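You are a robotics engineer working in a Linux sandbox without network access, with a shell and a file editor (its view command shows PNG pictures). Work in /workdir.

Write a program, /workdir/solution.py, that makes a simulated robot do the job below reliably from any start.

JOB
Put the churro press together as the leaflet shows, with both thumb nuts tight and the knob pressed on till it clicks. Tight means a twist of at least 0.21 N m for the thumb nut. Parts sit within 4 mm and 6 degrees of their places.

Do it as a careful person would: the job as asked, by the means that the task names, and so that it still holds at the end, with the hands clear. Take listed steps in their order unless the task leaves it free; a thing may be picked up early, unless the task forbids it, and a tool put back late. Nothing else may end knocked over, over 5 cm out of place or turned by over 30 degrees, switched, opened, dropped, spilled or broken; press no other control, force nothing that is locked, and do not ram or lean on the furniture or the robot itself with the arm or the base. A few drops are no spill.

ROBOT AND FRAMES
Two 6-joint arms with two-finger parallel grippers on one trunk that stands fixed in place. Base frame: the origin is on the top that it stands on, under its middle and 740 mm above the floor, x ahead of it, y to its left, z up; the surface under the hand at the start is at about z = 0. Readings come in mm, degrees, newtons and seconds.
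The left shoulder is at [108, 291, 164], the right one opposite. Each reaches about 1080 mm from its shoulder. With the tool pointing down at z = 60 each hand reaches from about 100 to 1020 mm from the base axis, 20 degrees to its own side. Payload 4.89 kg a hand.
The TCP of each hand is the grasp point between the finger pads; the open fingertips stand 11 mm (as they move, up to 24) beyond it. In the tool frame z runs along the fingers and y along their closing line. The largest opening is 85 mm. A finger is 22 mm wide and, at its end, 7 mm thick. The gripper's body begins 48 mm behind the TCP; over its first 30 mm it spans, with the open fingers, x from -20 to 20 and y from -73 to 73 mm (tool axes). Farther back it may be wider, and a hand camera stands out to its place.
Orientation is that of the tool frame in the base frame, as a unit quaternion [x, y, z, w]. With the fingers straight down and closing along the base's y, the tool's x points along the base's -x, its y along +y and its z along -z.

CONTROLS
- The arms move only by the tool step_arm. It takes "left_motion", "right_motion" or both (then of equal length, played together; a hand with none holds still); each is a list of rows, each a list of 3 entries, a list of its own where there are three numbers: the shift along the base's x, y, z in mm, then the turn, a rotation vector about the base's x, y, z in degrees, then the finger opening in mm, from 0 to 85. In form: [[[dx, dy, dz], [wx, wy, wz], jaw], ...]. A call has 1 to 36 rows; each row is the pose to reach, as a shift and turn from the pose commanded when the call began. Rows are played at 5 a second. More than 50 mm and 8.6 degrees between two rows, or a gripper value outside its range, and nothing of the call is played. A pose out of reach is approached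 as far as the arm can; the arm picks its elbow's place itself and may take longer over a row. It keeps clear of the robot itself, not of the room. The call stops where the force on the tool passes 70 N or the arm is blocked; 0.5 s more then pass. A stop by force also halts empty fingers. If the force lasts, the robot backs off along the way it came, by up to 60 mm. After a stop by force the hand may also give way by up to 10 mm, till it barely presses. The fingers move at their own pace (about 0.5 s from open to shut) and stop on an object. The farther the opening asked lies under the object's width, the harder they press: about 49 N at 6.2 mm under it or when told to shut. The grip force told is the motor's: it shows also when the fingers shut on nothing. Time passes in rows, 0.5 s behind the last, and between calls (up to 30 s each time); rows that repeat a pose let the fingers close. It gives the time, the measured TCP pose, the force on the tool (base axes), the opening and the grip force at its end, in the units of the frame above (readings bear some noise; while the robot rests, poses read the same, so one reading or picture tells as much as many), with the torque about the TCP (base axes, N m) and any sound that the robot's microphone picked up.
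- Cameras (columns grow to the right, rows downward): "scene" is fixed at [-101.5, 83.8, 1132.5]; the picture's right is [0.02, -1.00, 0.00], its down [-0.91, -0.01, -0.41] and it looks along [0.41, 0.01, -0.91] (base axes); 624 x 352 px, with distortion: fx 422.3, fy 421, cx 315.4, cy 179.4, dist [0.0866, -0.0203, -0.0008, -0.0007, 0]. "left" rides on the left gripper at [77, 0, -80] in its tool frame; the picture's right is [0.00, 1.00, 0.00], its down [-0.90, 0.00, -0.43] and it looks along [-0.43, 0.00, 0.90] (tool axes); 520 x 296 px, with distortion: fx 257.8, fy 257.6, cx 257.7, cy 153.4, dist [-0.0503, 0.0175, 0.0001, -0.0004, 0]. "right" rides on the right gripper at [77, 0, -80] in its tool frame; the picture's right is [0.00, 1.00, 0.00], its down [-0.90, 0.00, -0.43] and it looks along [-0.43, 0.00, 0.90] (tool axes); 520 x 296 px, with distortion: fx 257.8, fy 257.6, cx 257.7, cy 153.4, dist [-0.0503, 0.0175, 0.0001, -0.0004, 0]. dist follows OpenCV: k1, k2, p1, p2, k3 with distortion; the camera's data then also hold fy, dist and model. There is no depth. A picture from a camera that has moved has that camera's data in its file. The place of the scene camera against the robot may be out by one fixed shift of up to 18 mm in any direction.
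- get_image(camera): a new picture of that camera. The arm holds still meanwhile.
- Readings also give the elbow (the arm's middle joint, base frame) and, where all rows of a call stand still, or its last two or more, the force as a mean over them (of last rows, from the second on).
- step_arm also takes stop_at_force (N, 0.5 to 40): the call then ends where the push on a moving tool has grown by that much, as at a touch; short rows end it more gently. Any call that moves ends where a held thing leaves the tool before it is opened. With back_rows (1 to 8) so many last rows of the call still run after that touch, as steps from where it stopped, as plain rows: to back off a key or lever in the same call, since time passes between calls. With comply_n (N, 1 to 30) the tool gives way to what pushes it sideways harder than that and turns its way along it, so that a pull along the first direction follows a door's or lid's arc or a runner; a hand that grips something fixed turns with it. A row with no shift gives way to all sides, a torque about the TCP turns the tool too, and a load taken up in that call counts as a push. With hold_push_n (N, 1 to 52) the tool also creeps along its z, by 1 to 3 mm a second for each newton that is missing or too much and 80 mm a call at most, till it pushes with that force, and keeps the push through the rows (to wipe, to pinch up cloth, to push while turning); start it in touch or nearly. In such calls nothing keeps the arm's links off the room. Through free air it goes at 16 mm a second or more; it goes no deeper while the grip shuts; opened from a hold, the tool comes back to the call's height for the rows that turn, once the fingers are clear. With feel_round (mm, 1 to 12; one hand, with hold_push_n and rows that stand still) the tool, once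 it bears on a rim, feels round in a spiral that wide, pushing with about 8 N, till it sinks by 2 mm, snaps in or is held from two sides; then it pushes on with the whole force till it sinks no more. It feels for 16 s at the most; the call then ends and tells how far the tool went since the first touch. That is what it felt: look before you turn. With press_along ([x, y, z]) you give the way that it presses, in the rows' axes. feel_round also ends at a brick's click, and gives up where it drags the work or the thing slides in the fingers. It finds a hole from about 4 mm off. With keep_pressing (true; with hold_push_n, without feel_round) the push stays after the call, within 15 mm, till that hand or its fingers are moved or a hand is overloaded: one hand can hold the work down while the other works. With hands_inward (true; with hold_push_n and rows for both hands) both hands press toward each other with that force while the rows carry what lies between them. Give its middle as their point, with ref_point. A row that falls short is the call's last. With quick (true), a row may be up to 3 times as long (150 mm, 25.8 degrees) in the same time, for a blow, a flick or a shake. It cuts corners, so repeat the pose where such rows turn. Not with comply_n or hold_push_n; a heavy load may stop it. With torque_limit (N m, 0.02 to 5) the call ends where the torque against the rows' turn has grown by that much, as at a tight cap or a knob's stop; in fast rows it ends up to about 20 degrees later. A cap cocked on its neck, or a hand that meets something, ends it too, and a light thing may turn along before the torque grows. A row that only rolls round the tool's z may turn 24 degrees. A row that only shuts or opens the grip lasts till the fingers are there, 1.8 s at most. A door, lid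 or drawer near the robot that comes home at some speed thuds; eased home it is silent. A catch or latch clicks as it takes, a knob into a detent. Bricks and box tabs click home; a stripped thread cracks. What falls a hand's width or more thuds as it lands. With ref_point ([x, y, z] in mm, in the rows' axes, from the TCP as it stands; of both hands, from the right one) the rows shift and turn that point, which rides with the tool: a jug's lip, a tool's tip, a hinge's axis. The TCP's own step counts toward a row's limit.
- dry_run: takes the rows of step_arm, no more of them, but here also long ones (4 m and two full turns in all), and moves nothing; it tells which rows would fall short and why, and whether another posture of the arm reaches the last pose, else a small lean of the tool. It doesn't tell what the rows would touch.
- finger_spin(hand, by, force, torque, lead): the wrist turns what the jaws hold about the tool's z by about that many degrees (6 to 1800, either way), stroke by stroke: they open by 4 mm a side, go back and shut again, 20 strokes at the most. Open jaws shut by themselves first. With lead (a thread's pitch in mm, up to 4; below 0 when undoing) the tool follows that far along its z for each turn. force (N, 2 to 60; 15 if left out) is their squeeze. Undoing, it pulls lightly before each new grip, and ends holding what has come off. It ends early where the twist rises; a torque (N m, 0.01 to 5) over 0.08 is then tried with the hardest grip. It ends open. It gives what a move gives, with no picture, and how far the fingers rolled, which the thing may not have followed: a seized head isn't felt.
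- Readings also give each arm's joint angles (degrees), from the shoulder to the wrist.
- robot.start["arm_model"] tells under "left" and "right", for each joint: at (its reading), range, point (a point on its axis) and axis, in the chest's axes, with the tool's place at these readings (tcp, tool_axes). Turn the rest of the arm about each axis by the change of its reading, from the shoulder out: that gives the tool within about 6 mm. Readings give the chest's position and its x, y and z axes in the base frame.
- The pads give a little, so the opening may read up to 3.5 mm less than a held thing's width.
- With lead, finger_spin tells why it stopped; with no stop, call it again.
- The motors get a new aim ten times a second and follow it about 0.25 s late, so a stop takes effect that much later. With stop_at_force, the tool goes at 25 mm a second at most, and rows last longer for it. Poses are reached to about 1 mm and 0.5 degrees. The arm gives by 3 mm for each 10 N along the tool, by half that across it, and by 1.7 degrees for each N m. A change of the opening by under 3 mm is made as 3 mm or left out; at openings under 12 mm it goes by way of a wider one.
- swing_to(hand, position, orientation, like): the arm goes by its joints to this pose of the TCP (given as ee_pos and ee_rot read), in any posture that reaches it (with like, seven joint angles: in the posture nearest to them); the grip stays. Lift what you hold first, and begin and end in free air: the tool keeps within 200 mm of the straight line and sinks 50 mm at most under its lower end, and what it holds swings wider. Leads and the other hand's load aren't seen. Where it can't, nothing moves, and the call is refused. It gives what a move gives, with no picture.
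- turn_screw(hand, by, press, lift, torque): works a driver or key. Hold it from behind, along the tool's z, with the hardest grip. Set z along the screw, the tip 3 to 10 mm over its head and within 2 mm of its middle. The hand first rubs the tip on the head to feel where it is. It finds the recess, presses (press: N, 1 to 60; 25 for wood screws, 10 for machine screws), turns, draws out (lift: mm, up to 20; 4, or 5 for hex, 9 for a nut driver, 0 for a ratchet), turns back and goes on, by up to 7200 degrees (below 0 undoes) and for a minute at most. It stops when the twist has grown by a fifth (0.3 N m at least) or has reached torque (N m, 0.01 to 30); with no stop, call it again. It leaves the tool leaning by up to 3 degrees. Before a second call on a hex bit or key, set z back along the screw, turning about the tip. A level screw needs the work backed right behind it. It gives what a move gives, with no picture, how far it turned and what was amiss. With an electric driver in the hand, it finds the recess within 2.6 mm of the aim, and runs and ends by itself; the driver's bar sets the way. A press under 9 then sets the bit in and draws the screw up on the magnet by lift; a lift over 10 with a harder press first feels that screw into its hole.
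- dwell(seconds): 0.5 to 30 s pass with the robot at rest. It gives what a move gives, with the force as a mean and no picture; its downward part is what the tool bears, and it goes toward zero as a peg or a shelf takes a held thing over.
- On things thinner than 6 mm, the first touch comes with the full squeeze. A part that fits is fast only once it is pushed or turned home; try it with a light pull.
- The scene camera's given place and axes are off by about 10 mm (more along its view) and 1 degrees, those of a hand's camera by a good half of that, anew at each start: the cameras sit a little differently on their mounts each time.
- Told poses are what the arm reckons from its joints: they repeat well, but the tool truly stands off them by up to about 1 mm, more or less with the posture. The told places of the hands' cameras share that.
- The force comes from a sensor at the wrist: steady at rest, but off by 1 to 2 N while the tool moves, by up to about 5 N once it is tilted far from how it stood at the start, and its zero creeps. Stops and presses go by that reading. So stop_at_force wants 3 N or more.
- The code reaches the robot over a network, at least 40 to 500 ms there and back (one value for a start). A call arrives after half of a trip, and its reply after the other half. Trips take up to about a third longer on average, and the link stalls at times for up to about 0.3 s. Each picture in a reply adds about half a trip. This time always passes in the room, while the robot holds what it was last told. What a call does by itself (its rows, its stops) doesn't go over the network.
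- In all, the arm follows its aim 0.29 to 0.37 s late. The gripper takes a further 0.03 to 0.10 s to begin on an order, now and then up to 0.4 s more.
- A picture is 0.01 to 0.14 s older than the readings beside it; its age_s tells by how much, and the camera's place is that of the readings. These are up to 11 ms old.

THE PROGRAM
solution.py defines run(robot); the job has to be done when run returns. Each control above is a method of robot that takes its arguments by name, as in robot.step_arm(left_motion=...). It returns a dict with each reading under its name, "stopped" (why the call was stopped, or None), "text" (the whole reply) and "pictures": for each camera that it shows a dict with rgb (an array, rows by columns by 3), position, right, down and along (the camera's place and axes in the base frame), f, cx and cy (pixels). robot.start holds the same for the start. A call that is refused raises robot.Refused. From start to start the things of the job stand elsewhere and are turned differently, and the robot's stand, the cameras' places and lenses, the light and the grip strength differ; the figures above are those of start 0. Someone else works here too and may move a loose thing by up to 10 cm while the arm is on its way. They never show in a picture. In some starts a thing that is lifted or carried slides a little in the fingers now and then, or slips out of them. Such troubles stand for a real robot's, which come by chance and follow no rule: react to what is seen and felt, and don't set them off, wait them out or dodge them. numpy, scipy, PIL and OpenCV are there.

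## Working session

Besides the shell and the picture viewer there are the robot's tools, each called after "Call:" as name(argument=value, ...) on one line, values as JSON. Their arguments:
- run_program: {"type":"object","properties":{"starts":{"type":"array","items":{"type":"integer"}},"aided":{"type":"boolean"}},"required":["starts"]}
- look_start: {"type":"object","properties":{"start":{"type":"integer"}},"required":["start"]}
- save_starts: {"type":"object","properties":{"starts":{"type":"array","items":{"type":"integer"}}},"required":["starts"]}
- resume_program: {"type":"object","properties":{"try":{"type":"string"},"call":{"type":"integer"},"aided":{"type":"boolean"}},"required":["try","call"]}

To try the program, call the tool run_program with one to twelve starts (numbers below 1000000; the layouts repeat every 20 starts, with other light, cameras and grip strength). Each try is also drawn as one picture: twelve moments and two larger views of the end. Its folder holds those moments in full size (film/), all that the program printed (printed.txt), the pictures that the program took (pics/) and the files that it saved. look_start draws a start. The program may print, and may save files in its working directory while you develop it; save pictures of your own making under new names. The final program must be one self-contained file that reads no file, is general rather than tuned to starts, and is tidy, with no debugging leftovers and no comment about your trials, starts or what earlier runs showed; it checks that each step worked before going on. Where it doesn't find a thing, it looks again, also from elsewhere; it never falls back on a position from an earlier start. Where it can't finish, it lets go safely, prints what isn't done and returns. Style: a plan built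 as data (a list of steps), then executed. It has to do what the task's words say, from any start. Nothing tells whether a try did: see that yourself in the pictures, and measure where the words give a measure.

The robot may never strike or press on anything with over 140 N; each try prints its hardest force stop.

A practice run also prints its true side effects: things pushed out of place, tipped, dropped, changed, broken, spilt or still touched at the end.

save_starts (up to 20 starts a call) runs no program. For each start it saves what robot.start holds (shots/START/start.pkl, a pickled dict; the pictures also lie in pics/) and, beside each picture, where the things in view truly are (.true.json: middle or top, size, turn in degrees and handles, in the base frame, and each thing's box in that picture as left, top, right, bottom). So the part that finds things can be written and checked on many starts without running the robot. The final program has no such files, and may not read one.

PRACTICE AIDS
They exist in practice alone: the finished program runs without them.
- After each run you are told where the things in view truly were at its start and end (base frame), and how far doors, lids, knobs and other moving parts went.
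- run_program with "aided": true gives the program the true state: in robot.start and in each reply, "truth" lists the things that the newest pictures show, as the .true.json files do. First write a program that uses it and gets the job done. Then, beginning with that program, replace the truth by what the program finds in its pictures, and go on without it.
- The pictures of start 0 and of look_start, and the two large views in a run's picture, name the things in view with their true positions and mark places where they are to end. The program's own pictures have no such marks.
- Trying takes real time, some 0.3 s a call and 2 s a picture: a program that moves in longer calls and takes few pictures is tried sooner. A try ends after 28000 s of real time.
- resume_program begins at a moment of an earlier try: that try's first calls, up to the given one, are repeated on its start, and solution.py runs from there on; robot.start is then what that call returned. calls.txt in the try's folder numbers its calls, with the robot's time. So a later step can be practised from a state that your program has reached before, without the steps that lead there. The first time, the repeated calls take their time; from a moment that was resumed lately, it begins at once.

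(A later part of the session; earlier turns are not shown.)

Call:
run_program(starts=[220,221,222,223,224,225,226,227], aided=false)

```text
start 220: the program ran to its end; ended at 1112 s after 450 calls; force stops 0; side effects: none; picture: runs/041_start220/film.png
truly, at the start (base frame, mm): star nozzle middle [288.0, 293.0, 12.0], turned 153.0 degrees; press barrel middle [307.0, -115.0, 50.0], turned 32.0 degrees; plunger middle [304.0, 215.0, 83.0], turned -88.0 degrees; yoke bar middle [15.0, -195.0, 6.0], turned -138.0 degrees; thumb nut middle [250.0, -255.0, 8.0], turned 95.0 degrees; thumb nut middle [377.0, 12.0, 8.0], turned -134.0 degrees; plunger knob middle [104.0, -47.0, 17.0], turned 132.0 degrees; leaflet middle [546.0, 27.0, 133.0], turned -92.0 degrees
truly, at the end (base frame, mm): press barrel middle [260.0, 50.0, 129.0], turned 71.0 degrees; plunger middle [260.0, 51.0, 162.0], turned -103.0 degrees; yoke bar middle [260.0, 50.0, 185.0], turned -90.0 degrees; thumb nut middle [260.0, -2.0, 199.0], turned 65.0 degrees; thumb nut middle [260.0, 102.0, 199.0], turned -96.0 degrees; plunger knob middle [260.0, 51.0, 247.0], turned -108.0 degrees; wooden ring middle [180.0, 220.0, 10.0], turned -90.0 degrees
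Done: nozzle into the cup, cone down
Setback: the barrel is not where it was
Done: barrel onto the nozzle
Done: plunger into the barrel
Done: yoke over the rod and the studs
Done: first thumb nut tight
Done: second thumb nut tight
Done: knob pressed onto the rod

start 221: the program ran to its end; ended at 1229 s after 504 calls; force stops 0; side effects: none; picture: runs/041_start221/film.png
truly, at the start (base frame, mm): star nozzle middle [359.0, 283.0, 12.0], turned -67.0 degrees; press barrel middle [409.0, 440.0, 50.0], turned 29.0 degrees; plunger middle [118.0, 278.0, 83.0], turned -24.0 degrees; yoke bar middle [484.0, 130.0, 6.0], turned -121.0 degrees; thumb nut middle [252.0, 197.0, 8.0], turned -141.0 degrees; thumb nut middle [412.0, -120.0, 8.0], turned -131.0 degrees; plunger knob middle [210.0, -195.0, 17.0], turned 8.0 degrees; leaflet middle [659.0, 141.0, 133.0], turned -86.0 degrees
truly, at the end (base frame, mm): press barrel middle [360.0, 150.0, 129.0], turned -56.0 degrees; plunger middle [360.0, 150.0, 162.0], turned -54.0 degrees; yoke bar middle [360.0, 150.0, 185.0], turned -90.0 degrees; thumb nut middle [360.0, 98.0, 199.0], turned 120.0 degrees; thumb nut middle [360.0, 202.0, 199.0], turned -82.0 degrees; plunger knob middle [360.0, 150.0, 247.0], turned 23.0 degrees; wooden ring middle [280.0, 320.0, 10.0], turned -90.0 degrees
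Done: nozzle into the cup, cone down
Done: barrel onto the nozzle
Done: plunger into the barrel
Setback: the yoke slipped out of the fingers
Done: yoke over the rod and the studs
Setback: the thumb nut slipped out of the fingers
Done: first thumb nut tight
Done: second thumb nut tight
Done: knob pressed onto the rod

start 222: the program ran to its end; ended at 912 s after 414 calls; force stops 0; side effects: none; picture: runs/041_start222/film.png
truly, at the start (base frame, mm): star nozzle middle [415.0, 188.0, 12.0], turned -24.0 degrees; press barrel middle [357.0, -154.0, 50.0], turned 103.0 degrees; plunger middle [458.0, 287.0, 83.0], turned -166.0 degrees; yoke bar middle [493.0, -193.0, 6.0], turned 22.0 degrees; thumb nut middle [221.0, -136.0, 8.0], turned -76.0 degrees; thumb nut middle [230.0, -215.0, 8.0], turned 111.0 degrees; plunger knob middle [354.0, -445.0, 17.0], turned -144.0 degrees; leaflet middle [630.0, 91.0, 133.0], turned -86.0 degrees; wooden ring middle [280.0, 170.0, 10.0], turned -90.0 degrees
truly, at the end (base frame, mm): press barrel middle [360.0, 0.0, 129.0], turned 93.0 degrees; plunger middle [360.0, 1.0, 162.0], turned 151.0 degrees; yoke bar middle [360.0, 1.0, 185.0], turned 90.0 degrees; thumb nut middle [360.0, 52.0, 199.0], turned -24.0 degrees; thumb nut middle [360.0, -52.0, 199.0], turned 13.0 degrees; plunger knob middle [360.0, 1.0, 247.0], turned -69.0 degrees; wooden ring middle [280.0, 170.0, 10.0], turned -90.0 degrees
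Done: nozzle into the cup, cone down
Done: barrel onto the nozzle
Done: plunger into the barrel
Done: yoke over the rod and the studs
Done: first thumb nut tight
Done: second thumb nut tight
Done: knob pressed onto the rod

start 223: the program ran to its end; ended at 1486 s after 649 calls; force stops 0; side effects: none; picture: runs/041_start223/film.png
truly, at the start (base frame, mm): star nozzle middle [252.0, -84.0, 12.0], turned 25.0 degrees; press barrel middle [490.0, -182.0, 50.0], turned -97.0 degrees; plunger middle [293.0, 187.0, 83.0], turned -92.0 degrees; thumb nut middle [452.0, -33.0, 8.0], turned 100.0 degrees; thumb nut middle [445.0, -363.0, 8.0], turned -93.0 degrees; plunger knob middle [213.0, -263.0, 17.0], turned 24.0 degrees; leaflet middle [668.0, -124.0, 133.0], turned -89.0 degrees; wooden ring middle [280.0, 20.0, 10.0], turned -90.0 degrees
truly, at the end (base frame, mm): press barrel middle [361.0, -150.0, 129.0], turned -72.0 degrees; plunger middle [361.0, -150.0, 162.0], turned -108.0 degrees; yoke bar middle [361.0, -150.0, 185.0], turned -90.0 degrees; thumb nut middle [360.0, -98.0, 199.0], turned 31.0 degrees; thumb nut middle [360.0, -202.0, 199.0], turned -165.0 degrees; plunger knob middle [361.0, -150.0, 247.0], turned 39.0 degrees
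Done: nozzle into the cup, cone down
Done: barrel onto the nozzle
Done: plunger into the barrel
Done: yoke over the rod and the studs
Setback: the thumb nut slipped out of the fingers
Setback: the thumb nut slipped out of the fingers
Setback: the thumb nut slipped out of the fingers
Done: first thumb nut tight
Setback: the thumb nut slipped out of the fingers
Setback: the thumb nut slipped out of the fingers
Done: second thumb nut tight
Done: knob pressed onto the rod

start 224: the program ran to its end; ended at 1181 s after 483 calls; force stops 0; side effects: none; picture: runs/041_start224/film.png
truly, at the start (base frame, mm): star nozzle middle [243.0, 123.0, 12.0], turned -93.0 degrees; press barrel middle [426.0, 467.0, 50.0], turned 60.0 degrees; plunger middle [515.0, 181.0, 83.0], turned -139.0 degrees; yoke bar middle [187.0, -311.0, 6.0], turned -161.0 degrees; thumb nut middle [254.0, -105.0, 8.0], turned -11.0 degrees; thumb nut middle [459.0, -112.0, 8.0], turned -125.0 degrees; plunger knob middle [390.0, -200.0, 17.0], turned -119.0 degrees; leaflet middle [664.0, 0.0, 133.0], turned -92.0 degrees; wooden ring middle [280.0, 220.0, 10.0], turned -90.0 degrees
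truly, at the end (base frame, mm): press barrel middle [361.0, 51.0, 129.0], turned -26.0 degrees; plunger middle [360.0, 50.0, 162.0], turned -169.0 degrees; yoke bar middle [360.0, 50.0, 185.0], turned 90.0 degrees; thumb nut middle [360.0, 102.0, 199.0], turned 36.0 degrees; thumb nut middle [360.0, -2.0, 199.0], turned 174.0 degrees; plunger knob middle [360.0, 50.0, 247.0], turned -88.0 degrees
Done: nozzle into the cup, cone down
Done: barrel onto the nozzle
Done: plunger into the barrel
Setback: the yoke is not where it was
Setback: the yoke slipped out of the fingers
Setback: the yoke slipped out of the fingers
Done: yoke over the rod and the studs
Done: first thumb nut tight
Done: second thumb nut tight
Done: knob pressed onto the rod

start 225: the program ran to its end; ended at 1127 s after 450 calls; force stops 0; side effects: none; picture: runs/041_start225/film.png
truly, at the start (base frame, mm): star nozzle middle [351.0, 528.0, 12.0], turned -1.0 degrees; press barrel middle [167.0, 170.0, 50.0], turned 152.0 degrees; plunger middle [166.0, 322.0, 83.0], turned -5.0 degrees; yoke bar middle [162.0, -97.0, 6.0], turned -70.0 degrees; thumb nut middle [202.0, -210.0, 8.0], turned 32.0 degrees; thumb nut middle [438.0, -10.0, 8.0], turned -60.0 degrees; plunger knob middle [197.0, 82.0, 17.0], turned 13.0 degrees; leaflet middle [643.0, 100.0, 133.0], turned -95.0 degrees; wooden ring middle [280.0, 270.0, 10.0], turned -90.0 degrees
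truly, at the end (base frame, mm): press barrel middle [360.0, 100.0, 129.0], turned 141.0 degrees; plunger middle [361.0, 100.0, 162.0], turned -65.0 degrees; yoke bar middle [360.0, 99.0, 185.0], turned -90.0 degrees; thumb nut middle [360.0, 48.0, 199.0], turned 0.0 degrees; thumb nut middle [360.0, 152.0, 199.0], turned -86.0 degrees; plunger knob middle [361.0, 100.0, 247.0], turned -16.0 degrees
Done: nozzle into the cup, cone down
Done: barrel onto the nozzle
Done: plunger into the barrel
Done: yoke over the rod and the studs
Done: first thumb nut tight
Done: second thumb nut tight
Setback: the knob is not where it was
Done: knob pressed onto the rod

start 226: the program ran to its end; ended at 861 s after 401 calls; force stops 0; side effects: none; picture: runs/041_start226/film.png
truly, at the start (base frame, mm): star nozzle middle [87.0, 204.0, 12.0], turned -145.0 degrees; press barrel middle [215.0, 48.0, 50.0], turned 3.0 degrees; plunger middle [227.0, 411.0, 83.0], turned 6.0 degrees; yoke bar middle [352.0, -308.0, 6.0], turned -31.0 degrees; thumb nut middle [438.0, 87.0, 8.0], turned -154.0 degrees; thumb nut middle [213.0, -89.0, 8.0], turned 90.0 degrees; plunger knob middle [269.0, -148.0, 17.0], turned -6.0 degrees; leaflet middle [590.0, 87.0, 133.0], turned -90.0 degrees
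truly, at the end (base frame, mm): star nozzle middle [310.0, 100.0, 68.0], turned -168.0 degrees; press barrel middle [310.0, 101.0, 129.0], turned 13.0 degrees; plunger middle [311.0, 101.0, 162.0], turned -23.0 degrees; yoke bar middle [311.0, 101.0, 185.0], turned 90.0 degrees; thumb nut middle [310.0, 152.0, 199.0], turned -117.0 degrees; thumb nut middle [310.0, 48.0, 199.0], turned 165.0 degrees; plunger knob middle [311.0, 101.0, 247.0], turned 9.0 degrees
Done: nozzle into the cup, cone down
Done: barrel onto the nozzle
Done: plunger into the barrel
Done: yoke over the rod and the studs
Done: first thumb nut tight
Done: second thumb nut tight
Done: knob pressed onto the rod

start 227: the program ran to its end; ended at 1054 s after 469 calls; force stops 0; side effects: none; picture: runs/041_start227/film.png
truly, at the start (base frame, mm): star nozzle middle [46.0, 212.0, 12.0], turned 68.0 degrees; press barrel middle [148.0, 154.0, 50.0], turned -107.0 degrees; plunger middle [251.0, 350.0, 83.0], turned 148.0 degrees; yoke bar middle [315.0, -125.0, 6.0], turned 34.0 degrees; thumb nut middle [398.0, 6.0, 8.0], turned 69.0 degrees; thumb nut middle [534.0, -64.0, 8.0], turned -7.0 degrees; plunger knob middle [218.0, -30.0, 17.0], turned -27.0 degrees; leaflet middle [610.0, 195.0, 133.0], turned -87.0 degrees
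truly, at the end (base frame, mm): star nozzle middle [310.0, 101.0, 68.0], turned 125.0 degrees; press barrel middle [310.0, 101.0, 129.0], turned -126.0 degrees; plunger middle [310.0, 101.0, 162.0], turned 133.0 degrees; yoke bar middle [310.0, 101.0, 185.0], turned 90.0 degrees; thumb nut middle [310.0, 152.0, 199.0], turned 16.0 degrees; thumb nut middle [310.0, 48.0, 199.0], turned -23.0 degrees; plunger knob middle [310.0, 101.0, 247.0], turned -27.0 degrees
Done: nozzle into the cup, cone down
Done: barrel onto the nozzle
Done: plunger into the barrel
Setback: the yoke is not where it was
Done: yoke over the rod and the studs
Done: first thumb nut tight
Done: second thumb nut tight
Done: knob pressed onto the rod
```

```bash
cd /workdir/runs; ls 040_start218 040_start218/film; tail -5 040_start218/calls.txt; ls 040_start218/pics | tail -3
```

```text
040_start218:
calls.txt
film
film.png
pics
printed.txt
solution.py

040_start218/film:
00_0s.png
01_41s.png
02_95s.png
03_139s.png
04_203s.png
05_295s.png
06_397s.png
07_563s.png
08_775s.png
09_1019s.png
10_1130s.png
11_1304s.png
547 1296.7 s step_arm
548 1298.2 s step_arm
549 1298.3 s get_image
550 1301.3 s step_arm
551 1303.9 s step_arm
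583_right.png
602_right.json
602_right.png
```

View /workdir/runs/040_start218/film.png

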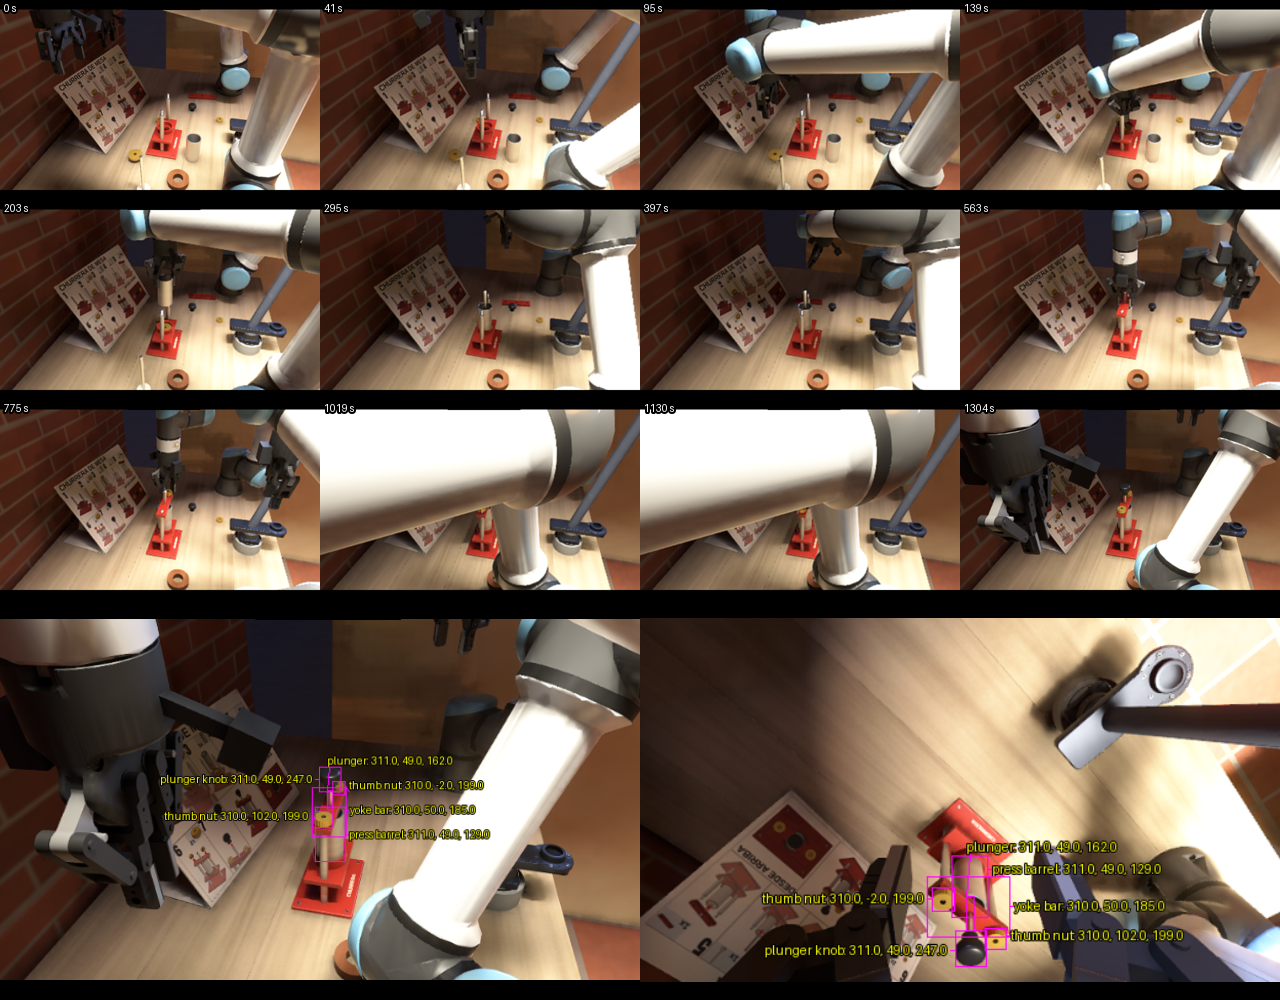

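```bash
cd /workdir/runs; for d in 04[01]_*; do cmp -s $d/solution.py ../solution.py || echo differs $d; done; ls -d 04[01]_* | wc -l; cat 04[01]_*/printed.txt | grep -c "^Done"; for k in "slipped" "not where it was" "tipped" "can't be taken" "Stopping"; do echo "$k: $(cat 04[01]_*/printed.txt | grep -c "$k") in $(grep -l "$k" 04[01]_*/printed.txt | wc -l) tries"; done; cat 04[01]_*/printed.txt | grep -c "^Setback"
```

```text
20
140
slipped: 18 in 8 tries
not where it was: 8 in 8 tries
tipped: 1 in 1 tries
can't be taken: 1 in 1 tries
Stopping: 0 in 0 tries
28
```

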